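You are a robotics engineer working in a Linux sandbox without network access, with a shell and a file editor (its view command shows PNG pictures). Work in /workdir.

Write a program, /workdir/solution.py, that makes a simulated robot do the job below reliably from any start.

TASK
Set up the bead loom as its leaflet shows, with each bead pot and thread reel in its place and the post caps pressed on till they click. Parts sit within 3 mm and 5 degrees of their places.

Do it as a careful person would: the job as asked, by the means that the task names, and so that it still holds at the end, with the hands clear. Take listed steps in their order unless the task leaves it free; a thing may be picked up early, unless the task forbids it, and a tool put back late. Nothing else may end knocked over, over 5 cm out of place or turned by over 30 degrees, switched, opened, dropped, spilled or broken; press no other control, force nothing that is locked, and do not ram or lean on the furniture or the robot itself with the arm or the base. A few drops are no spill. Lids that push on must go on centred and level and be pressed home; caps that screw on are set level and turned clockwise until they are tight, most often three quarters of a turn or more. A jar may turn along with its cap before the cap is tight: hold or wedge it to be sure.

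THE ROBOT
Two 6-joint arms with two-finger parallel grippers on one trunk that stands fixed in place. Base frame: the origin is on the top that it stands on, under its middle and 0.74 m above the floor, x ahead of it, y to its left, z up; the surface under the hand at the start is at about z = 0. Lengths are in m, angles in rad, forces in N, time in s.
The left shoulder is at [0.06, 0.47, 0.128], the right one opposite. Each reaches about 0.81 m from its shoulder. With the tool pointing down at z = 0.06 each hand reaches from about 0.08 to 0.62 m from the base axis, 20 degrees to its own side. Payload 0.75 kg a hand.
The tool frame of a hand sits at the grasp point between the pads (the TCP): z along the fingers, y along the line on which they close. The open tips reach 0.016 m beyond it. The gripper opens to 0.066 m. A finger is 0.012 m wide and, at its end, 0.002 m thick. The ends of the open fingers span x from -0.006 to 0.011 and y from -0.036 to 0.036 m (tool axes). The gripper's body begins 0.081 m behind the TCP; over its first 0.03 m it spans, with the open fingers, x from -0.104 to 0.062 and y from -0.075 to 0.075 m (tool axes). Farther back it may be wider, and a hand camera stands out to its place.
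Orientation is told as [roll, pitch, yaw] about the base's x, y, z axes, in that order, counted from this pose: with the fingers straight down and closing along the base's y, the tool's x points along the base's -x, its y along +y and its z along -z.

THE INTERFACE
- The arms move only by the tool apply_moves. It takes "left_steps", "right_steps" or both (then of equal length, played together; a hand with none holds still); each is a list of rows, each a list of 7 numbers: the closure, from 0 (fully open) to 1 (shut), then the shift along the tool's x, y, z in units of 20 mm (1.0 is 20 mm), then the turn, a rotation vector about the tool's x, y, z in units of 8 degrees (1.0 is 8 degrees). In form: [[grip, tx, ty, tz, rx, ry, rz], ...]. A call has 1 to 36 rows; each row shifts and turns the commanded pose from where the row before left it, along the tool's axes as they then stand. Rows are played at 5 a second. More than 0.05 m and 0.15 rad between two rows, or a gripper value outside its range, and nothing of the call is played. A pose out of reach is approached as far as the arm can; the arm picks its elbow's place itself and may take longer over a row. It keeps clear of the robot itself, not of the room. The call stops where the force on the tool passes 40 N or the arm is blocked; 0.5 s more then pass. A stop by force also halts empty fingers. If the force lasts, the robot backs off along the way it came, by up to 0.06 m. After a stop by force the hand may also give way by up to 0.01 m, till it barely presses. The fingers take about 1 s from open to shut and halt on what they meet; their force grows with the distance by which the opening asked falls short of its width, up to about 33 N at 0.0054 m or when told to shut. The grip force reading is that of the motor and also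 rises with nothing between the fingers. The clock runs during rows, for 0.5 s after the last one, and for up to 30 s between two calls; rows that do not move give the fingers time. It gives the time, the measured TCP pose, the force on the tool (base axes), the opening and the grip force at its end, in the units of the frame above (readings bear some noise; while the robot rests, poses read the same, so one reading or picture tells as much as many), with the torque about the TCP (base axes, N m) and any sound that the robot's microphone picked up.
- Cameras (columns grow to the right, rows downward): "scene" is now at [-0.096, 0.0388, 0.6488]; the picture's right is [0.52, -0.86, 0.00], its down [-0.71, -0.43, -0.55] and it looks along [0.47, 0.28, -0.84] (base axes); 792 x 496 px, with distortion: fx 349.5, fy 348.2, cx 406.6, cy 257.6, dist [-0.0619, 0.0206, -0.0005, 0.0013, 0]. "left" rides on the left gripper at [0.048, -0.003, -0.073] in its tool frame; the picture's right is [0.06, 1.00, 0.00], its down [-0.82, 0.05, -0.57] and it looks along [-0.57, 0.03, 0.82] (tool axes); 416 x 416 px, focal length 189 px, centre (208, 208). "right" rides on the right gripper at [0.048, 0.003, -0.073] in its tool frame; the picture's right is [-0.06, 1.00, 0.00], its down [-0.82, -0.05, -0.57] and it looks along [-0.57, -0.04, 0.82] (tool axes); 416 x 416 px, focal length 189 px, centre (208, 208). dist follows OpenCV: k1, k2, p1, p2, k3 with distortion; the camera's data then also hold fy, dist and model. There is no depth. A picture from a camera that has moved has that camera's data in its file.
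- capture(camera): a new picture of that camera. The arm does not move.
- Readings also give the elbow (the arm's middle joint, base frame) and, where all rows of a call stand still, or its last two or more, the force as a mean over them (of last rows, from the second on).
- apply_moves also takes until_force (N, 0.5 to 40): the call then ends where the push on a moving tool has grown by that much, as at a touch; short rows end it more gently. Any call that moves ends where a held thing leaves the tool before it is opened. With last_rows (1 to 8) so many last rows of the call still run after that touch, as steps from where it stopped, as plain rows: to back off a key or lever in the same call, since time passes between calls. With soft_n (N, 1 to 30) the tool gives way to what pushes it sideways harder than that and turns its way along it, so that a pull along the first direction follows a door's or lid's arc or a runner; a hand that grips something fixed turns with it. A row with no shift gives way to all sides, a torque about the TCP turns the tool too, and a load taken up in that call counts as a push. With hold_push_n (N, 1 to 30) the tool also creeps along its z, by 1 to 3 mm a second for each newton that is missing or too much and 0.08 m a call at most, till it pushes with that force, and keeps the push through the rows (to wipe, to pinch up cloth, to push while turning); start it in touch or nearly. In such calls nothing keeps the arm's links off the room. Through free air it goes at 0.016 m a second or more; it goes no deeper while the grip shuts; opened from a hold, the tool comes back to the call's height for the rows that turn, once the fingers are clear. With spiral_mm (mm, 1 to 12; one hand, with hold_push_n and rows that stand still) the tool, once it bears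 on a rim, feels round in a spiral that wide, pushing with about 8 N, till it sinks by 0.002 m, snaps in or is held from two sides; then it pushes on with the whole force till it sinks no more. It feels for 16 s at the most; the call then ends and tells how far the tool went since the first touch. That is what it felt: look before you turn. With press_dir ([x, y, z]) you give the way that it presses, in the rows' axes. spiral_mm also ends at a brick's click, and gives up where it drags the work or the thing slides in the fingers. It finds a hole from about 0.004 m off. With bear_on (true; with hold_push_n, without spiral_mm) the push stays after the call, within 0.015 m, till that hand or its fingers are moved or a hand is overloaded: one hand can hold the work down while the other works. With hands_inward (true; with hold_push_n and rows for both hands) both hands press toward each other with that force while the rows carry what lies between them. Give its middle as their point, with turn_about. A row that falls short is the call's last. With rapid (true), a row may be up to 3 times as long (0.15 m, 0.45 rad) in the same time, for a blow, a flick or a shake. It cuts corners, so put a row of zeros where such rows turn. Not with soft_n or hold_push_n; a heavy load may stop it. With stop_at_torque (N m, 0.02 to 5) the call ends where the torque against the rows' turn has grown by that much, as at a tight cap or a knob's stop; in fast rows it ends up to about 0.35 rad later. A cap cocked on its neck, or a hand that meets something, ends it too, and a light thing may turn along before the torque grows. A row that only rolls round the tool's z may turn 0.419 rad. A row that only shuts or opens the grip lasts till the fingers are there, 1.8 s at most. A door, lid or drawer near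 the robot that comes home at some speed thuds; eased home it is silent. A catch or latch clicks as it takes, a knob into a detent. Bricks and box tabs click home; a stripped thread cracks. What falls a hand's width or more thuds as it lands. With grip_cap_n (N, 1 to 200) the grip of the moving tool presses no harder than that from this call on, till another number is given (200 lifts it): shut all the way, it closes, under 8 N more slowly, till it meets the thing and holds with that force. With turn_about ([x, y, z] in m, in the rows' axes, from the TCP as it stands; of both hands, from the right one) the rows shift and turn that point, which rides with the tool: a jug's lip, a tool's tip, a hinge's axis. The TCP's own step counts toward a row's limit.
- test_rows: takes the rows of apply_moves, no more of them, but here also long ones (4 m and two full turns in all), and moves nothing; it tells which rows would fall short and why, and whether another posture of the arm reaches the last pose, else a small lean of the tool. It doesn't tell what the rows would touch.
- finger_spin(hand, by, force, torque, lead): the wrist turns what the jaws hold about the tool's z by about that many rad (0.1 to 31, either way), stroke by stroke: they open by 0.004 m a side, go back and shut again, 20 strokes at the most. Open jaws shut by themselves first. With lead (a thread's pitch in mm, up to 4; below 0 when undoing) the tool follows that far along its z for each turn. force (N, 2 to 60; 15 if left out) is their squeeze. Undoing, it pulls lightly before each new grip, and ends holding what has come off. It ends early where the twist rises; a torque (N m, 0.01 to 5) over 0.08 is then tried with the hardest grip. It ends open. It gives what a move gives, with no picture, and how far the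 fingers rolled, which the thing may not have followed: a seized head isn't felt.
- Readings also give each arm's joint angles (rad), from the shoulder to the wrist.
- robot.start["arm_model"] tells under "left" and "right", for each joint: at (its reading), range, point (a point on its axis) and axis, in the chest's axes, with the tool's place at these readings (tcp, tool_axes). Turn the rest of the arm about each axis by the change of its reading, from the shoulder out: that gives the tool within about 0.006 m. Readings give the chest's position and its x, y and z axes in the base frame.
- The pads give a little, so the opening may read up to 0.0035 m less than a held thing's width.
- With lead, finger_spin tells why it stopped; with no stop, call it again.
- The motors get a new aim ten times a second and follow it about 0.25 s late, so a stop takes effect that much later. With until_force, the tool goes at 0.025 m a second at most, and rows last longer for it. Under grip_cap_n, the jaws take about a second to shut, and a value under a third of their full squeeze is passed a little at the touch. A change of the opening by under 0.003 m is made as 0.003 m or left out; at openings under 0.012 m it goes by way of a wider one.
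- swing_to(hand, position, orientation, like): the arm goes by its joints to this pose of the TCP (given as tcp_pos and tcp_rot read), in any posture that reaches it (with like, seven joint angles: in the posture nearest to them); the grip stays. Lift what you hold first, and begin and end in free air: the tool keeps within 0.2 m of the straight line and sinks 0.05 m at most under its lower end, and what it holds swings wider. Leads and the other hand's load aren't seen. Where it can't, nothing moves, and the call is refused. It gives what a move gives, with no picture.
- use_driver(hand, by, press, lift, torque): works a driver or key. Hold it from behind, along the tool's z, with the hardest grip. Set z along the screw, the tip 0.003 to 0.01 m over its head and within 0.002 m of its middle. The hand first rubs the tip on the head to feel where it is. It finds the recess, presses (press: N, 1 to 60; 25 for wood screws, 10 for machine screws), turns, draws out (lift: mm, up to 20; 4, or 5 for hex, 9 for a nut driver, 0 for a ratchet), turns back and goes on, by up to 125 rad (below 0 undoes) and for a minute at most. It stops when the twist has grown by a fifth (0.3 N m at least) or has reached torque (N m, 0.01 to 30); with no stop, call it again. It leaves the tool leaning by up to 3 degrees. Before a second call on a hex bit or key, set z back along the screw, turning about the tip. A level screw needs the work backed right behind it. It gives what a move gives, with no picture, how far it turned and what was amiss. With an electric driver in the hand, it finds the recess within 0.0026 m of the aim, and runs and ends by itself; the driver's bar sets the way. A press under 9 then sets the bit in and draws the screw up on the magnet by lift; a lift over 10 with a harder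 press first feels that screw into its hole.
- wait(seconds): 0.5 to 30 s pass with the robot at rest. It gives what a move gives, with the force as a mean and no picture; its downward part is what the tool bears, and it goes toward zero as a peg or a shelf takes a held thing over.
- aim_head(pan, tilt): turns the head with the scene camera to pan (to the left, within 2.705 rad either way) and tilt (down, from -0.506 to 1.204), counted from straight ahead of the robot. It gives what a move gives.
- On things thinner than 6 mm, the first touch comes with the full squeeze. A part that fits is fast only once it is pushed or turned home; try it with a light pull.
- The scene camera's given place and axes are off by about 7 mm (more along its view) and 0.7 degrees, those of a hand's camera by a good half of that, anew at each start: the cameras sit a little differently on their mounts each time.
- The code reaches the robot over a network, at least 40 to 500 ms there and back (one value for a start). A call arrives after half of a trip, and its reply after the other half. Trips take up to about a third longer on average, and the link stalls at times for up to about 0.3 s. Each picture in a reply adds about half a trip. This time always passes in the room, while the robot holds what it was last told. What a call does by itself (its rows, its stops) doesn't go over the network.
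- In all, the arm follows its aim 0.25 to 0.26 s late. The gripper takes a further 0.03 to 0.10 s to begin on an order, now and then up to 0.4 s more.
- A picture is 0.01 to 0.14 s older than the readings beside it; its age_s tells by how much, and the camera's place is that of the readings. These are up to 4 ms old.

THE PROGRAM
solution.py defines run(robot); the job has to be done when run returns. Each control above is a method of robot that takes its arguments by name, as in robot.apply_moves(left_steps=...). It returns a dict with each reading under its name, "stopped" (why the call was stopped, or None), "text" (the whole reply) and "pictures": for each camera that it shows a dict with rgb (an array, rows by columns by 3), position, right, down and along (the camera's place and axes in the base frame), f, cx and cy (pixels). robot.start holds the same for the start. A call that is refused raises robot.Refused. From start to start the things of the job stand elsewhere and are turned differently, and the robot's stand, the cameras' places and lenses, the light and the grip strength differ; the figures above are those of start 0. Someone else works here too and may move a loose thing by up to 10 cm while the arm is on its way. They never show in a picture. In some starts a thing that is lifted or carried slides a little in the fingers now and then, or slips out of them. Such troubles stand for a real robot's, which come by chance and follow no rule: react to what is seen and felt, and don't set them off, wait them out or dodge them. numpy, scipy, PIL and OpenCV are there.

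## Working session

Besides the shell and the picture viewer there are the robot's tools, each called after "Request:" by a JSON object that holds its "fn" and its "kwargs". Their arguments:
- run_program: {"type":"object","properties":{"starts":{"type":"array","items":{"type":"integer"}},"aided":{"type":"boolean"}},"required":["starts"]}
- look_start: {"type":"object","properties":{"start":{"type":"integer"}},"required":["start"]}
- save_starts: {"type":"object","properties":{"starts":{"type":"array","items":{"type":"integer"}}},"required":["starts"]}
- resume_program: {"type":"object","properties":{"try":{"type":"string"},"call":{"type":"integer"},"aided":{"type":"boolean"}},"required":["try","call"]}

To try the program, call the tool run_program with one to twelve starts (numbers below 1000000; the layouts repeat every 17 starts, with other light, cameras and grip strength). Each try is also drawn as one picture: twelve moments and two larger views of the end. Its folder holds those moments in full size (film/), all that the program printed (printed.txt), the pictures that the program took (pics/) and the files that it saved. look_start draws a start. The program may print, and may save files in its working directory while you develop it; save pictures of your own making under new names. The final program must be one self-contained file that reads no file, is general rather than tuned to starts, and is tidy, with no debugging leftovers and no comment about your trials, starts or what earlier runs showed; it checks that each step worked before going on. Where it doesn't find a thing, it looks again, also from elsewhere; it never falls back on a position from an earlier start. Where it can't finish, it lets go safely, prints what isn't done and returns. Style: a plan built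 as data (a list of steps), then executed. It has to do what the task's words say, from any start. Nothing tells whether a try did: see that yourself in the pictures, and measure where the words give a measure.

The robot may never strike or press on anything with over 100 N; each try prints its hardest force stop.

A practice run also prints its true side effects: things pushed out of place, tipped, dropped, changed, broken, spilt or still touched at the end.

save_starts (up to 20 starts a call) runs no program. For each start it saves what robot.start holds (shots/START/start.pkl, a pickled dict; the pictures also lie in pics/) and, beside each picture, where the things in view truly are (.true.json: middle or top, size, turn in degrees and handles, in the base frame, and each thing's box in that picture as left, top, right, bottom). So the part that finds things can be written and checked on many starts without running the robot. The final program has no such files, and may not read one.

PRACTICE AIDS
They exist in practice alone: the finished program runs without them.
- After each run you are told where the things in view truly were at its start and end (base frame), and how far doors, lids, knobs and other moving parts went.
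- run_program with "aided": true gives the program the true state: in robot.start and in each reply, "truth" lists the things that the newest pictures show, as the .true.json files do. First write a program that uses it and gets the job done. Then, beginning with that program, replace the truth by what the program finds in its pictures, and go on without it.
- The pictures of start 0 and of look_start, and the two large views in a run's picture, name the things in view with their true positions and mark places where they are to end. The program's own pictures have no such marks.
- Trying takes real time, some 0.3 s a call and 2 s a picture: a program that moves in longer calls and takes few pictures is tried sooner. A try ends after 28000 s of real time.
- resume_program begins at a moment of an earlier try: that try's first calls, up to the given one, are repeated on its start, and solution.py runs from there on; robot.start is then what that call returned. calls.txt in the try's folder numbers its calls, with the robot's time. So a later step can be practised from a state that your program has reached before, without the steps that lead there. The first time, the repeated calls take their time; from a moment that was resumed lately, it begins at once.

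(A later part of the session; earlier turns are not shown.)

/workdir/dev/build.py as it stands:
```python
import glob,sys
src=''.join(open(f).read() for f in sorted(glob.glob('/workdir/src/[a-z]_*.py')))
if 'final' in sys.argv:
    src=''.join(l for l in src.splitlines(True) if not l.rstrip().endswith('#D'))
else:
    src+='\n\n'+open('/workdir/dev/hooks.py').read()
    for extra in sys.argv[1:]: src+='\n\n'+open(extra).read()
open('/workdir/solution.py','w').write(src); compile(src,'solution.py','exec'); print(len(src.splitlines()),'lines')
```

```bash
cd /workdir; python3 dev/build.py final; python3 dev/unused.py; awk 'length>120' solution.py; sed -n 1,330p solution.py
```

```text
2521 lines
never loaded ['_', 'run']
tool {'roll'}
tool {'roll'}
undefined set()
"""Sets up the bead loom: PLAN, near the end, lists the leaflet's steps, and Job carries them out.

Things are found by fitting their outlines to the pictures. The same fits teach the program where the hands truly are.
"""
import contextlib
import functools
import itertools
import math
from dataclasses import dataclass, replace

import cv2
import numpy as np
from scipy.spatial.transform import Rotation

cv2.setNumThreads(1)

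MM = 0.001
UP = np.array([0.0, 0.0, 1.0])


# ---------------------------------------------------------------- poses

def turn(vector):
    """Rotation matrix of a rotation vector."""
    return cv2.Rodrigues(np.asarray(vector, float))[0]


def turn_vector(matrix):
    return Rotation.from_matrix(matrix).as_rotvec()


def frame(rotation=None, position=(0, 0, 0)):
    pose = np.eye(4)
    if rotation is not None:
        pose[:3, :3] = rotation
    pose[:3, 3] = position
    return pose


def upright(x, y, z=0.0, yaw=0.0):
    return frame(turn([0, 0, yaw]), (x, y, z))


def inverse(pose):
    return frame(pose[:3, :3].T, -pose[:3, :3].T @ pose[:3, 3])


def carry(pose, points):
    return np.asarray(points) @ pose[:3, :3].T + pose[:3, 3]


def shifted(pose, shift):
    return frame(pose[:3, :3], pose[:3, 3] + shift)


def nudged(pose, step):
    """The pose shifted by step[:3] and turned about its origin by step[3:], both in the outer axes."""
    return frame(turn(step[3:]) @ pose[:3, :3], pose[:3, 3] + step[:3])


def difference(pose, other):
    """The step that nudges `other` into `pose`."""
    return np.r_[pose[:3, 3] - other[:3, 3], turn_vector(pose[:3, :3] @ other[:3, :3].T)]


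def yaw_of(pose):
    return np.arctan2(pose[1, 0], pose[0, 0])


def lean_of(pose):
    return np.arccos(np.clip(pose[2, 2], -1, 1))


def length(vector):
    return float(np.linalg.norm(vector))


def unit(vectors):
    return vectors / np.linalg.norm(vectors, axis=-1, keepdims=True)


# ---------------------------------------------------------------- solids

class Prism:
    """A convex outline drawn out along z (sizes in mm), with convex hollows cut out of it."""

    def __init__(self, outline, bottom, top, paint=None, place=None, hollows=(), top_outline=None):
        outline = np.asarray(outline, float)
        above = outline if top_outline is None else np.asarray(top_outline, float)
        n = len(outline)
        corners = np.vstack([np.c_[outline, np.full(n, bottom)], np.c_[above, np.full(n, top)]]) * MM
        if place is not None:
            corners = carry(place, corners)
        this, after = np.arange(n), (np.arange(n) + 1) % n
        axis = np.cross(corners[1] - corners[0], corners[2] - corners[1])
        normals = np.vstack([np.cross(corners[after] - corners[this], corners[this + n] - corners[this]), -axis, axis])
        self.normals = normals / np.linalg.norm(normals, axis=1)[:, None]
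        self.offsets = (self.normals * corners[np.r_[this, 0, n]]).sum(1)
        self.ends = np.vstack([np.c_[this, after], np.c_[this + n, after + n], np.c_[after, after + n]])
        self.faces = np.vstack([np.c_[this, np.full(n, n)], np.c_[this, np.full(n, n + 1)], np.c_[this, after]])
        self.smooth = np.r_[np.zeros(2 * n, bool), np.full(n, n > 8)]
        self.corners, self.paint, self.hollows = corners, paint, hollows
        self.middle = corners.mean(0)
        self.radius = np.linalg.norm(corners - self.middle, axis=1).max()

    def _span(self, origin, rays):
        slope = rays @ self.normals.T
        slope[np.abs(slope) < 1e-12] = 1e-12
        reach = (self.offsets - self.normals @ origin) / slope
        entry, leave = np.where(slope < 0, reach, -np.inf), np.where(slope > 0, reach, np.inf)
        return entry.max(1), leave.min(1), entry.argmax(1), leave.argmin(1)

    def cast(self, origin, rays):
        """How far each unit ray goes before it meets the prism, and the normal there."""
        near, far, face, _ = self._span(origin, rays)
        normal = self.normals[face]
        for hollow in self.hollows:
            start, end, _, wall = hollow._span(origin, rays)
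            inside = (start <= near + 1e-6) & (near < end)
            near = np.where(inside, end + 2e-6, near)
            normal[inside] = -hollow.normals[wall[inside]]
        return np.where((near < far) & (near > 0), near, np.inf), normal

    def edges(self, eye):
        """End points of the edges that may show from `eye`."""
        found = []
        for prism in (self, *self.hollows):
            facing = (prism.normals @ eye > prism.offsets)[prism.faces]
            shows = facing.any(1) if prism is self else np.ones(len(facing), bool)
            shows &= ~prism.smooth | (facing[:, 0] != facing[:, 1])
            found.append(prism.corners[prism.ends[shows]])
        return np.vstack(found)


def oblong(width, depth, x=0.0, y=0.0):
    return np.array([[-1, -1], [1, -1], [1, 1], [-1, 1]]) * [width / 2, depth / 2] + [x, y]


def disc(diameter, x=0.0, y=0.0, sides=28):
    angle = np.arange(sides) * 2 * np.pi / sides
    return np.c_[np.cos(angle), np.sin(angle)] * diameter / 2 + [x, y]


# ---------------------------------------------------------------- the kit

# Each paint's brightness, redness and yellowness against the table's (log units), and how far the last two vary.
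PAINTS = {
    "table": (0.0, 0.0, 0.0, 0.04, 0.05), "pine": (0.35, -0.07, -0.01, 0.03, 0.04),
    "pin": (0.0, -0.09, -0.02, 0.05, 0.06), "cherry": (-0.54, 0.31, 0.10, 0.08, 0.08),
    "mahogany": (-0.42, 0.27, 0.17, 0.07, 0.08), "walnut": (-0.66, 0.04, -0.09, 0.07, 0.08),
    "barrel": (-0.2, 0.24, 0.12, 0.06, 0.07), "steel": (0.1, -0.14, -0.19, 0.06, 0.06),
    "spring": (-0.2, -0.1, -0.18, 0.08, 0.07), "lid": (0.38, -0.14, -0.2, 0.07, 0.07),
    "white": (0.33, -0.13, -0.18, 0.06, 0.07), "paper": (0.35, -0.14, -0.17, 0.06, 0.07),
    "red": (-0.3, 0.55, -0.24, 0.25, 0.11), "blue": (-0.3, -0.42, -0.7, 0.18, 0.25),
    "yellow": (-0.2, 0.05, 0.8, 0.08, 0.25), "black": (-1.1, -0.13, -0.22, 0.06, 0.07),
    "finger": (-1.15, -0.12, -0.18, 0.06, 0.07),
}
GLARE = {"red": [(0.2, 0.2, -0.18, 0.1, 0.08)], "blue": [(0.15, -0.26, -0.42, 0.08, 0.08)],
         "white": [(0.45, -0.05, -0.08, 0.04, 0.04)], "lid": [(0.45, -0.05, -0.08, 0.05, 0.05)],
         "mahogany": [(-0.25, 0.18, 0.06, 0.04, 0.05)], "cherry": [(-0.25, 0.22, 0.0, 0.05, 0.05)]}
BOTH = (-1, 1)
ALONG_Y = frame(turn([-np.pi / 2, 0, 0]))
BOARD_TOP = 9.5
WIDEST_PART = 62        # mm that the fingers can take
RESTS = [turn(np.pi / 2 * np.array(way)) for way in ((0, 0, 0), (0, -1, 0), (1, 0, 0), (0, 2, 0))]   # z, x, y, -z up


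@dataclass(eq=False)
class Kind:
    """A kind of thing. Its origin is its middle, its z is up when it stands as in the leaflet; sizes are in mm."""
    name: str
    size: tuple
    solids: list
    round: bool = False
    period: float = np.pi       # the turn about z after which it looks the same

    @property
    def shape(self):
        return self.name.split()[-1]

    @property
    def half(self):
        return np.array(self.size) * MM / 2

    @property
    def rests(self):
        """The rolls from upright in which it can lie on a level surface and look different."""
        return [RESTS[number] for number in {"roller": [0], "reel": [0, 1], "pot": [0, 1, 3]}.get(self.shape, range(4))]

    def turns_from(self, up):
        """The quarter turns in the hand that it takes to stand it upright from where its axis `up` points upward."""
        if up[2] > 0.5 or self.shape == "roller":
            return 0
        return 1 if up[2] > -0.5 and np.abs(np.cross(up, UP)) @ self.size < WIDEST_PART else 2

    def standing(self, x, y, yaw=0.0, rest=np.eye(3), level=0.0):
        """Its pose on a level surface, rolled by `rest` from upright."""
        return frame(turn([0, 0, yaw]) @ rest, (x, y, level + np.abs(rest[2]) @ self.half))


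def post():
    slot, socket = Prism(oblong(9.2, 21.5), 6, 32), Prism(oblong(12, 12), -32, -19)
    return Kind("post", (25.6, 21.5, 64), [Prism(oblong(25.6, 21.5), -32, 32, "cherry", hollows=[slot, socket])])


def comb():
    solids = [Prism(oblong(21.5, 96), -30, 22, "mahogany"),
              Prism(disc(6.4, 0, -27, 10), -40.5, 40.5, "spring", ALONG_Y)]
    for side in BOTH:
        end = oblong(9.4, 5.6, 0, side * 43.3)
        solids += [Prism(end, 22, 29.5, "mahogany"), Prism(end, 29.5, 30, "steel")]
    return Kind("comb", (21.5, 96, 60), solids)


def roller():
    solids = [Prism(disc(20, sides=20), -33.2, 33.2, "barrel", ALONG_Y)]
    for side in BOTH:
        solids.append(Prism(disc(6.8, sides=12), *sorted((side * 33.2, side * 60.2)), "steel", ALONG_Y))
        solids.append(Prism(disc(23.6, sides=12), *sorted((side * 60.2, side * 75)), "walnut", ALONG_Y))
    return Kind("roller", (23, 150, 23), solids)


def pot(paint):
    solids = [Prism(disc(34.5), -12.5, 7, paint), Prism(disc(36), 7, 14, "lid"), Prism(disc(29), 14, 14.1, paint),
              Prism(disc(34.5), -14, -12.5, "lid")]
    return Kind(paint + " pot", (36, 36, 28), solids, True)


def reel(paint):
    core = Prism(disc(18.4, sides=20), -19, 19, "lid", hollows=[Prism(disc(6.9, sides=12), -19, 19)])
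    return Kind(paint + " reel", (29, 29, 38), [Prism(disc(29), -15, 15, paint), core], True)


def cap():
    socket = Prism(oblong(26.4, 22.4), -7.9, 0)
    return Kind("cap", (33.5, 29.5, 16), [Prism(oblong(33.5, 29.5), -7.9, 7.9, "walnut", hollows=[socket])])


def loom():
    """The loom's base: x runs along the board, and the rings are on its -y side."""
    top = BOARD_TOP
    solids = [Prism(oblong(333.7, 134), -top, top, "pine")]
    for a, b in itertools.product(BOTH, BOTH):
        solids.append(Prism(oblong(11, 11, a * 145, b * 46), top, top + 12.2, "cherry"))
        solids.append(Prism(disc(7.3, a * 102, b * 30, 14), top, top + 11.7, "cherry"))
    solids += [Prism(disc(5.3, a * 35, 36, 12), top, top + 26.7, "pin") for a in BOTH]
    for x in (-56, 0, 56):
        hollow = Prism(disc(37.7, x, -26), top, top + 6)
        solids.append(Prism(disc(44.7, x, -26), top, top + 6, "walnut", hollows=[hollow]))
    return Kind("loom", (334, 134, 2 * top), solids, period=2 * np.pi)


def leaflet():
    """A leaflet on its stand, leaning back along x."""
    wedge = Prism(oblong(174, 440), -126, 126, "paper", top_outline=oblong(2, 440, 86))
    return Kind("leaflet", (174, 440, 252), [wedge], period=2 * np.pi)


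def fingers(opening):
    """The two fingers' front halves in the tool frame."""
    def section(side, x0, x1, y0, y1):
        return oblong(x1 - x0, y1 - y0, (x0 + x1) / 2, side * (y0 + y1 + opening / MM) / 2)
    return [Prism(section(side, -22.4, 19, 5.7, 27.3), -41, 15.7, "finger",
                  top_outline=section(side, -2.05, 7.75, 0.1, 1.8)) for side in BOTH]


KINDS = {kind.name: kind for kind in (post(), comb(), roller(), cap(), pot("red"), pot("white"), pot("blue"),
                                      reel("black"), reel("yellow"))}
LOOM, LEAFLET, PEG = loom(), leaflet(), Kind("peg", (11, 11, 12.2), [])


# ---------------------------------------------------------------- pictures

TO_TONES = np.array([[0.3, 0.5, 0.2], [1, -1, 0], [0, 1, -1]], np.float32)   # brightness, redness, yellowness
TONE_SPREAD = np.array([0.30, 0.07, 0.11])
DARK_FLOOR = 12.0
PAINT_NAMES = list(PAINTS)
PAINT_TONES = np.array([PAINTS[name][:3] for name in PAINT_NAMES])


class View:
    """A picture with its camera's pose (x right, y down, z along) and the steps in tone at each pixel."""

    def __init__(self, picture, pose=None):
        self.rgb = np.asarray(picture["rgb"])
        self.size = np.array(self.rgb.shape[1::-1])
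        self.focal = np.array([picture["f"], picture.get("fy", picture["f"])])
        self.centre = np.array([picture["cx"], picture["cy"]]) - 0.5
        self.dist = np.asarray(picture["dist"], float) if picture.get("dist") is not None else None
        axes = Rotation.from_matrix(np.c_[picture["right"], picture["down"], picture["along"]]).as_matrix()
        self.told_pose = frame(axes, picture["position"])
        self.pose = self.told_pose if pose is None else pose
        self.hidden = np.zeros(self.rgb.shape[:2], np.uint8)
        self._steps = {}

    def steps(self, blur):
        """Gradients along x and y, scaled so that an edge gives its full step in log tone."""
        if blur not in self._steps:
            image = self.rgb.astype(np.float32)
            sharp = cv2.GaussianBlur(image, (0, 0), blur)
            scale = 2.5 * np.hypot(blur, 0.9) / (cv2.GaussianBlur(image, (0, 0), 2.0 + blur) + DARK_FLOOR)
            scale = scale.astype(np.float32)
            self._steps[blur] = [cv2.transform(cv2.Scharr(sharp, cv2.CV_32F, *way, scale=1 / 32) * scale, TO_TONES)
                                 for way in ((1, 0), (0, 1))]
        return self._steps[blur]

    def light(self):
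        """A factor that turns the steps back into steps in light; in log tone an edge lies too far to its dark side."""
        image = self.rgb.astype(np.float32) @ TO_TONES[0]
        return (cv2.GaussianBlur(image, (0, 0), 2.6) + DARK_FLOOR) * np.sqrt(cv2.GaussianBlur(image, (0, 0), 0.6) + 3)

    def pixels(self, local):
        """Pixels of points that are given in the camera's axes."""
        flat = local[..., :2] / np.maximum(local[..., 2:], 1e-3)
        if self.dist is not None:
            k1, k2, p1, p2, _ = self.dist
            x, y = flat[..., 0], flat[..., 1]
            r2 = np.minimum(x * x + y * y, 4.0)
            gain = 1 + k1 * r2 + k2 * r2 * r2
            flat = np.stack([x * gain + 2 * p1 * x * y + p2 * (r2 + 2 * x * x),
                             y * gain + p1 * (r2 + 2 * y * y) + 2 * p2 * x * y], -1)
        return flat * self.focal + self.centre

    def project(self, points):
        return self.pixels(carry(inverse(self.pose), points))

    def rays(self, pixels):
        pixels = np.asarray(pixels, float).reshape(-1, 2)
        local = np.c_[(pixels - self.centre) / self.focal, np.ones(len(pixels))]
```

```bash
cd /workdir; cat src/e_arm.py | grep -v '#D$'; grep -n "#" solution.py | grep -v "^[0-9]*:# ---" | grep -v "^[0-9]*:    # ---" | cut -c1-150 | wc -l; grep -n -i "trial\|start [0-9]\|run [0-9]\|layout\|debug\|todo\|log(\|truth\|open(\|pickle\|print" solution.py
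```

```text
# ---------------------------------------------------------------- the robot

SIDES = ("left", "right")
TOOL_DOWN = np.diag([-1.0, 1.0, -1.0])
WIDEST = 0.066
NEAREST_WALL = 0.58     # the y that the room's left wall is taken to have until it has been seen
BIAS_STEP = np.array([0.003, 0.003, 0.004, 0.01, 0.01, 0.01])
ROW_SHIFT, ROW_TURN, ROWS_A_CALL = 0.02, np.radians(8), 36


class Setback(Exception):
    """Something did not go as planned; the step may be tried again."""


def about_y(angle):
    return turn([0, angle, 0])


def about_z(angle):
    return turn([0, 0, angle])


class Chain:
    """An arm's kinematics. Its angles: waist, upper arm from upright, elbow, forearm roll, wrist pitch, tool roll."""
    WAIST_INWARD, WAIST_OUTWARD = 1.3, 0.6

    def __init__(self, start, side):
        model = start["arm_model"][side]
        points = np.array([*model["point"], model["tcp"]])[[1, 3, 5, 7]]
        self.shoulder = points[0] + start["chest position"]
        self.upper, self.fore, self.hand = np.linalg.norm(np.diff(points, axis=0), axis=1)
        waist = sorted(np.sign(self.shoulder[1]) * np.array([-self.WAIST_INWARD, self.WAIST_OUTWARD]))
        self.limits = np.array([waist, (-1.2, 1.33), (0.42, 2.75), (-1.4, 1.4), (0.25, 2.1), (-2.93, 2.93)])

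    def angles(self, pose):
        x, y, z = pose[:3, 3] - self.hand * pose[:3, 2] - self.shoulder
        cosine = (x * x + y * y + z * z - self.upper ** 2 - self.fore ** 2) / (2 * self.upper * self.fore)
        waist, bend = math.atan2(y, x), math.acos(max(-1.0, min(1.0, cosine)))
        bulge = math.atan2(self.fore * math.sin(bend), self.upper + self.fore * math.cos(bend))
        upper = math.atan2(math.hypot(x, y), z) - bulge
        wrist = (about_z(waist) @ about_y(upper + bend)).T @ pose[:3, :3]
        return np.array([waist, upper, bend, math.atan2(wrist[1, 2], wrist[0, 2]),
                         math.acos(max(-1.0, min(1.0, wrist[2, 2]))), math.atan2(wrist[2, 1], -wrist[2, 0])])

    def joints(self, angles):
        """The places of the shoulder, the elbow and the wrist, and the tool's pose."""
        waist, upper, bend, roll, pitch, spin = angles
        forearm = about_z(waist) @ about_y(upper + bend)
        elbow = self.shoulder + self.upper * (about_z(waist) @ about_y(upper))[:, 2]
        wrist = elbow + self.fore * forearm[:, 2]
        tool = forearm @ about_z(roll) @ about_y(pitch) @ about_z(spin)
        return self.shoulder, elbow, wrist, frame(tool, wrist + self.hand * tool[:, 2])

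    def pose(self, angles):
        return self.joints(angles)[3]

    def leftmost(self, angles):
        """The greatest y that the wrist or the upper arm comes to; the latter trails the line to the elbow."""
        waist, upper, bend = angles[:3]
        corner = (self.upper * math.sin(upper - 0.2) * math.sin(waist)
                  + 0.068 * math.cos(waist) + 0.015 * abs(math.sin(waist)))
        wrist = (self.upper * math.sin(upper) + self.fore * math.sin(upper + bend)) * math.sin(waist) + 0.05
        return self.shoulder[1] + max(corner, wrist)


class Calibration:
    """A Kalman filter over what the readings leave unknown: joint offsets, flex, camera mounts and the loom's pose."""
    ARM = {"offsets": [0.023, 0.013, 0.013, 0.05, 0.027, 0.05], "mount": [0.004] * 3 + [0.005] * 3,
           "flex": [0.0007] * 3 + [0.003] * 3}

    def __init__(self):
        spreads = {(side, name): spread for side in SIDES for name, spread in self.ARM.items()}
        spreads.update(scene=[0.005, 0.005, 0.01, 0.009, 0.009, 0.009], loom=[0.02, 0.02, 0.05])
        ends = np.cumsum([len(spread) for spread in spreads.values()])
        self.slots = {name: slice(end - len(spread), end) for (name, spread), end in zip(spreads.items(), ends)}
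        self.first = np.concatenate(list(spreads.values())) ** 2
        self.state, self.spread = np.zeros(len(self.first)), np.diag(self.first)

    def __getitem__(self, name):
        return self.state[self.slots[name]]

    @property
    def belief(self):
        return self.state.copy(), self.spread.copy()

    @belief.setter
    def belief(self, belief):
        self.state, self.spread = (part.copy() for part in belief)

    def loom_pose(self):
        return LOOM.standing(*self["loom"])

    def fade(self, name, kept):
        """Keeps only a share of what is known of some unknowns."""
        slot = self.slots[name]
        self.spread[slot] *= kept
        self.spread[:, slot] *= kept
        self.spread[slot, slot] += np.diag(self.first[slot]) * (1 - kept ** 2)
        if name != "loom":
            self.state[slot] *= kept

    def loosen(self, name, spreads):
        """Allows for a change in some unknowns."""
        self.spread[self.slots[name], self.slots[name]] += np.diag(np.square(spreads))

    def learn(self, view, bodies, others, predict):
        """Takes a view in, and tells how much of the bodies' outline it bears out.

        `predict` gives the camera's pose and that of the first body, which carries the rest."""
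        state, (camera, pose) = self.state, predict()
        slopes = []
        for step in np.eye(len(state)) * 1e-5:
            self.state = state + step
            slopes.append(np.r_[difference(predict()[0], camera), difference(predict()[1], pose)] / 1e-5)
        slope = np.array(slopes).T
        prior = slope @ self.spread @ slope.T + np.eye(12) * 1e-10
        riders = [inverse(bodies[0].pose) @ body.pose for body in bodies]

        def model(values):
            return nudged(camera, values[:6]), [nudged(pose, values[6:]) @ rider for rider in riders]
        fit = locate(view, bodies, others, model, prior, trust=0.15)
        gain = self.spread @ slope.T @ np.linalg.inv(prior)
        spread = self.spread - gain @ (prior - fit.spread) @ gain.T
        self.belief = state + gain @ fit.values, (spread + spread.T) / 2
        return fit.support @ fit.seen / max(fit.seen.sum(), 100)


class Arm:
    """Moves one arm and looks through its camera, in true poses as far as the calibration knows them."""

    def __init__(self, robot, side, calibration):
        self.robot, self.side, self.calibration = robot, side, calibration
        self.chain, self.reply = Chain(robot.start, side), robot.start
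        self.aim = self.wish = self.reading     # the pose as it is commanded, and as it is meant to be read
        self.aim_known = False
        self.heading, self.closure = np.zeros(6), 0.0
        self.told_mount = inverse(self.reading) @ View(robot.start["pictures"][side]).told_pose
        self.bias, self.sounds, self.wall = np.zeros(6), [], NEAREST_WALL

    @property
    def reading(self):
        rotation = Rotation.from_euler("xyz", self.reply[self.side + "_tcp_rot"]).as_matrix()
        return frame(rotation @ TOOL_DOWN, self.reply[self.side + "_tcp_pos"])

    @property
    def width(self):
        return self.reply[self.side + "_width"]

    @property
    def pose(self):
        return self.true_of(self.reading)

    @property
    def target(self):
        return self.true_of(self.wish)

    @property
    def mount(self):
        return nudged(self.told_mount, self.calibration[self.side, "mount"])

    def true_of(self, reading):
        pose = self.chain.pose(self.chain.angles(reading) + self.calibration[self.side, "offsets"])
        return nudged(pose, self.calibration[self.side, "flex"])

    def reading_for(self, pose):
        angles = self.chain.angles(nudged(pose, -self.calibration[self.side, "flex"]))
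        return self.chain.pose(angles - self.calibration[self.side, "offsets"])

    def margin(self, pose):
        """How far the joints stay from their limits at the pose; below zero where it is out of reach."""
        angles, limits = self.chain.angles(pose), self.chain.limits
        read = angles - self.calibration[self.side, "offsets"]
        to_wall = self.wall - self.chain.leftmost(angles)
        return min((read - limits[:, 0]).min(), (limits[:, 1] - read).min(), 6 * to_wall)

    def _take(self, reply):
        self.reply = reply
        self.sounds += [str(reply["heard"])] if reply.get("heard") else []
        short = any("out of reach" in name for name in reply)
        if short or reply["stopped"]:
            self._lose_aim()
        return "out of reach" if short else reply["stopped"]

    def _lose_aim(self):
        self.aim, self.wish, self.aim_known = self.reading, self.reading, False

    def _play(self, aims, may_stop=False, **options):
        rows = []
        for aim in aims:
            start, step = self.aim, difference(aim, self.aim)
            count = int(np.ceil(max(length(step[:3]) / 0.048, length(step[3:]) / 0.145, 1e-6)))
            for number in range(count):
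                after = nudged(start, step * (number + 1) / count)
                row, self.aim = inverse(self.aim) @ after, after
                numbers = (self.closure, *row[:3, 3] / ROW_SHIFT, *turn_vector(row[:3, :3]) / ROW_TURN)
                rows.append([float(number) for number in numbers])
            self.calibration.fade((self.side, "flex"), np.exp(-length(step[:3]) / 0.4 - length(step[3:]) / 2.8))
        for first in range(0, len(rows), ROWS_A_CALL):
            steps = {self.side + "_steps": rows[first:first + ROWS_A_CALL]}
            trouble = self._take(self.robot.apply_moves(**steps, **options))
            if trouble and not may_stop:
                raise Setback(f"the {self.side} arm stopped: {trouble}")
            if trouble:
                return

    def _aim_for(self, wish):
        """The command that makes up for the shoulder's and the elbow's sag, which is greater when they lift."""
        angles = self.chain.angles(wish)
        self.heading, self.wish = np.clip(self.heading + (angles - self.chain.angles(self.wish)) / 0.003, -1, 1), wish
        lever, lifting = np.sin(angles[1]), (1 - self.heading) / 2
        shoulder, elbow = 0.002 + 0.007 * lever + (0.025 + 0.009 * lever) * lifting[1], 0.016 * lifting[2] - 0.003
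        return self.chain.pose(angles - [0, shoulder, elbow, 0, 0, 0])

    def follow(self, *legs, **options):
        """Goes straight from pose to pose; a leg is a pose and the length of its rows."""
        aims = []
        for pose, pace in legs:
            start, step = self.wish, difference(self.reading_for(pose), self.wish)
            count = int(np.ceil(max(length(step[:3]) / pace, length(step[3:]) / 0.14, 1e-6)))
            aims += [self._aim_for(nudged(start, step * (number + 1) / count)) for number in range(count)]
        self._play(aims, **options)

    def creep(self, *stages):
        """Goes slowly through the poses; after each, it aims off by as much as the joints have lagged."""
        for pose in stages:
            self.follow((nudged(pose, self.bias), 0.0035))
            if self.pose[2, 3] > pose[2, 3] + 0.007:
                raise Setback(f"the {self.side} hand has come down on something")
            self.bias = self.bias + 0.8 * np.clip(difference(pose, self.pose), -BIAS_STEP, BIAS_STEP)

    def press(self, newtons, way, rows=6, **options):
        """Pushes along `way` with a held force."""
        self._play([self.aim] * rows, may_stop=True, hold_push_n=newtons,
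                   press_dir=[float(value) for value in self.pose[:3, :3].T @ way], **options)
        self._lose_aim()

    def touch(self, way, newtons):
        """Goes along `way` till the push has grown by so much, and gives way again."""
        shares = np.linspace(0, 1, 1 + int(np.ceil(length(way) / 0.002)))[1:]
        self._play([shifted(self.aim, way * share) for share in shares], may_stop=True, until_force=newtons)
        self._lose_aim()

    def swing(self, reading):
        """Gives the arm an absolute command, which it goes to by its joints."""
        angles = Rotation.from_matrix(reading[:3, :3] @ TOOL_DOWN).as_euler("xyz")
        with contextlib.suppress(self.robot.Refused):
            reply = self.robot.swing_to(hand=self.side, position=reading[:3, 3].tolist(), orientation=angles.tolist(),
                                        like=list(self.reply[self.side + "_joint angles"]))
            self.aim, self.wish, self.aim_known = reading, reading, True
            self._take(reply)

    def anchor(self):
        """In free air, makes the command known again."""
        self.bias = np.zeros(6)
        if not self.aim_known:
            self._lose_aim()
            self.swing(self.reading)

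    def set_opening(self, opening):
        """The opening that the next rows ask for."""
        self.closure = float(np.clip(1 - opening / WIDEST, 0, 1))

    def grip(self, opening):
        self.set_opening(opening)
        self._play([self.aim] * 2, may_stop=True)

    def look(self, picture=None):
        """A view from the hand, with the fingers masked, and a function that tells the tool's pose in it."""
        view = View(picture or self.robot.capture(camera=self.side)["pictures"][self.side])
        reading = view.told_pose @ inverse(self.told_mount)
        view.pose = self.mount
        for side, finger in zip(BOTH, fingers(self.width)):
            root = (np.array([[29, 5.5, -48], [29, 65, -48], [29, 5.5, -64], [-26, 7, -54], [-26, 7, -72]]) * MM
                    + [0, self.width / 2, 0]) * [1, side, 1]
            mask = np.zeros_like(view.hidden)
            for corners in (np.vstack([finger.corners, root[3:]]), root):
                cv2.fillConvexPoly(mask, cv2.convexHull(np.int32(view.project(corners))), 1)
            view.hidden |= np.maximum.accumulate(mask[:, ::side], 1)[:, ::side]
        view.hidden = cv2.dilate(view.hidden, np.ones((5, 5), np.uint8))
        view.pose = self.true_of(reading) @ self.mount
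        return view, lambda: self.true_of(reading)

    def learn_mount(self, picture):
        """Finds where the camera sits on the hand from the fingers' outline."""
        view, place = View(picture), upright(0, 0, 1)
        view.hidden[235:] = 1
        hand = Body(Kind("fingers", (0, 0, 0), fingers(self.width)), place)
        before = self.calibration.belief
        if self.calibration.learn(view, [hand], [], lambda: (place @ self.mount, place)) < 0.4:
            self.calibration.belief = before
41
501:def search(view, bodies, others, model, trials, blur, spacing=4.0):
502:    """Scores rows of trial values, all near the first one, by how well the bodies' outlines meet edges."""
503:    place_all(view, bodies, model, trials[0])
506:        return np.zeros(len(trials))
507:    start = outline.in_frame(*model(trials[0]))
508:    slopes = np.stack([(outline.in_frame(*model(trials[0] + step)) - start) / 1e-4
509:                       for step in np.eye(trials.shape[1]) * 1e-4], 1).astype(np.float32)
511:    for moves in np.array_split(trials - trials[0], 1 + len(trials) * len(start) // 100000):
562:        trials = values + moves @ per_pixel
563:        scores = search(view, bodies, others, model, trials, round(step / 2), max(4.0, step))
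564:        values = trials[(scores - 0.004 * (np.linalg.solve(root, trials.T) ** 2).sum(0)).argmax()]
570:    """Trial values: `start`, then a grid about it; axes are given as v<index>=(half width, step)."""
618:        self.tones = np.log(cv2.GaussianBlur(view.rgb.astype(np.float32), (0, 0), 0.7) + DARK_FLOOR) @ TO_TONES.T
696:            trials = lattice(values, v0=(reach, step), v1=(reach, step), v2=(min(angle, swing), step / radius))
697:            values = trials[search(view, [body], others, model, trials, round(max(step / pixel / 1.5, 1))).argmax()]
777:        grey = np.log(self.view.rgb.astype(np.float32) + DARK_FLOOR) @ TO_TONES[0]
1463:    """Whether two things' footprints come closer than the gap."""
1719:    def reopen(self, step):
2356:            bench.reopen(step)
2381:                bench.reopen(step)
2471:                bench.reopen(step)
2519:        print(f"Not done: {step} ({job.reason(step)})")
2521:        print("The loom is set up.")
```

```bash
cd /workdir; grep -n "guesses\|options\b" src/c_vision.py | head; sed -i 's/\btrials\b/guesses/g; s/rows of trial values/rows of guessed values/; s/"""Trial values: /"""Guessed values: /' src/c_vision.py src/d_finder.py; grep -n -i "trial" src/*.py; python3 dev/build.py final; python3 dev/unused.py; awk 'length>120' solution.py; grep -n "guesses" solution.py; python3 -c "
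import solution, pickle, time
print(len(solution.PLAN))"; grep -n "#D\|log_\|checkpoint\|watch(" solution.py; tail -22 solution.py; grep -n "^\s*#\|  # " solution.py | cut -c1-170
```

```text
2521 lines
never loaded ['_', 'run']
tool {'roll'}
tool {'roll'}
undefined set()
501:def search(view, bodies, others, model, guesses, blur, spacing=4.0):
503:    place_all(view, bodies, model, guesses[0])
506:        return np.zeros(len(guesses))
507:    start = outline.in_frame(*model(guesses[0]))
508:    slopes = np.stack([(outline.in_frame(*model(guesses[0] + step)) - start) / 1e-4
509:                       for step in np.eye(guesses.shape[1]) * 1e-4], 1).astype(np.float32)
511:    for moves in np.array_split(guesses - guesses[0], 1 + len(guesses) * len(start) // 100000):
562:        guesses = values + moves @ per_pixel
563:        scores = search(view, bodies, others, model, guesses, round(step / 2), max(4.0, step))
564:        values = guesses[(scores - 0.004 * (np.linalg.solve(root, guesses.T) ** 2).sum(0)).argmax()]
696:            guesses = lattice(values, v0=(reach, step), v1=(reach, step), v2=(min(angle, swing), step / radius))
697:            values = guesses[search(view, [body], others, model, guesses, round(max(step / pixel / 1.5, 1))).argmax()]
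1662:        guesses = [spun(part.pose, angle) for angle in angles]
1663:        found = [finder.settle(finder.confirm(kind, pose, shift, swing)) for pose in guesses]
17

    def execute(self):
        """Does the job, and gives the steps that aren't done."""
        for arm in self.bench.arms:
            arm.learn_mount(arm.robot.start["pictures"][arm.side])
        if self.persist("looking round", self.prepare, lambda: self.ready):
            self.work()
        self.stand_down()
        return [step for step in self.plan if not self.is_done(step) or step in (self.amiss or ())]

    def reason(self, step):
        """Why a step isn't done."""
        return self.setbacks.get(step if self.ready else "looking round", "it is not in its place")


def run(robot):
    job = Job(robot, PLAN)
    undone = job.execute()
    for step in undone:
        print(f"Not done: {step} ({job.reason(step)})")
    if not undone:
        print("The loom is set up.")
21:# ---------------------------------------------------------------- poses
82:# ---------------------------------------------------------------- solids
144:# ---------------------------------------------------------------- the kit
146:# Each paint's brightness, redness and yellowness against the table's (log units), and how far the last two vary.
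164:WIDEST_PART = 62        # mm that the fingers can take
165:RESTS = [turn(np.pi / 2 * np.array(way)) for way in ((0, 0, 0), (0, -1, 0), (1, 0, 0), (0, 2, 0))]   # z, x, y, -z up
175:    period: float = np.pi       # the turn about z after which it looks the same
272:# ---------------------------------------------------------------- pictures
274:TO_TONES = np.array([[0.3, 0.5, 0.2], [1, -1, 0], [0, 1, -1]], np.float32)   # brightness, redness, yellowness
350:    guessed: bool = False   # its pose is only roughly known
489:    values: np.ndarray      # the fitted unknowns
490:    spread: np.ndarray      # their covariance
491:    support: np.ndarray     # for each body, the share of its outline that the picture bears out
492:    seen: np.ndarray        # for each body, how much outline is in view
578:# ---------------------------------------------------------------- finding things
644:                uneven = (-1, 2) if paint == "table" else (-0.65, 1)       # the weights of too dark and too bright
795:# ---------------------------------------------------------------- the robot
800:NEAREST_WALL = 0.58     # the y that the room's left wall is taken to have until it has been seen
928:        self.aim = self.wish = self.reading     # the pose as it is commanded, and as it is meant to be read
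1087:# ---------------------------------------------------------------- what stands in the way
1090:TOUCH_COST = 30.0       # of a hold in which the hand would touch something
1254:# ---------------------------------------------------------------- choosing grips
1256:GRIP_POINT = np.array([0.0025, 0, 0.009])       # where the fingers bear on what they hold, in the tool frame
1258:# For each upright shape, the best first: the axis that the fingers close along, the width there, and the spot
1259:# where they bear, as offsets from its middle across that axis and upward; all in mm.
1279:    axes: np.ndarray    # in the part's frame: across the grip, along its closing line, and upward
1281:    place: np.ndarray   # where the fingers bear, in these axes
1282:    lean: float         # about the closing line
1284:    floor = 0.0         # the height that the hand has to stay above
1346:    askew: bool = False     # it has to be stood on the table before it goes to its place
1347:    jolted: bool = False    # it may have turned in the fingers
1348:    floor = -0.02           # it has to be put down even if it has slid up between the fingers
1374:    part: np.ndarray = None         # the part's pose, turned into the one of its like poses that the grip refers to
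1438:# ---------------------------------------------------------------- the table as a whole
1440:HEAD_VIEWS = [(0.25, 1.1), (-0.3, 1.15), (0.7, 1.1)]       # pan and tilt
1441:LEAST_SUPPORT = 0.43        # the share of the loom's outline that a view has to bear out
1442:CELLS = np.mgrid[0:0.6:0.02, -0.4:0.62:0.02, 0.025:0.03].reshape(3, -1).T       # places where a lost part may be
1449:    place: tuple            # its middle, from the middle of the board's top
1450:    depth: float            # how far it goes in
1451:    drop: float = 4         # from how far above its place it slides home by itself
1481:        self.suspects = []                      # done steps whose parts may have left their places
1482:        self.upset = {}                         # for each kind that may have fallen, about where
1483:        self.tumbled = set()                    # the kinds of which one has been found fallen
1484:        self.chances = np.ones(len(CELLS))      # how well each cell may still hide a part
1550:    # ------------------------------------------------------------ from the head
1639:    # ------------------------------------------------------------ from a hand
1725:# ---------------------------------------------------------------- choosing moves
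1736:    stop: np.ndarray = None     # the pose on the table in which it ends, if not in the part's place
1737:    onward: float = 0.0         # the cost of what is then left to do
1986:# ---------------------------------------------------------------- the job
1988:# The leaflet's steps, in its order.
2001:MOST_ACTIONS, MOST_SETBACKS = 30, 6       # for one step
2081:        self.lost = set()       # the kinds that have been hunted for in vain
2084:    # ------------------------------------------------------------ getting about
2097:        if arm.chain.angles(arm.reading)[2] < 0.3:      # rows can't bend an elbow that is stretched out
2117:    # ------------------------------------------------------------ looking
2234:    # ------------------------------------------------------------ taking hold and letting go
2278:    # ------------------------------------------------------------ actions
2397:    # ------------------------------------------------------------ steps
```

```bash
cd /workdir; rm -rf /tmp/src_039; cp -r src /tmp/src_039; cp solution.py /tmp/solution_039.py; md5sum solution.py
```

```text
1631bd407686c5565f06831bbbd502d0  solution.py
```

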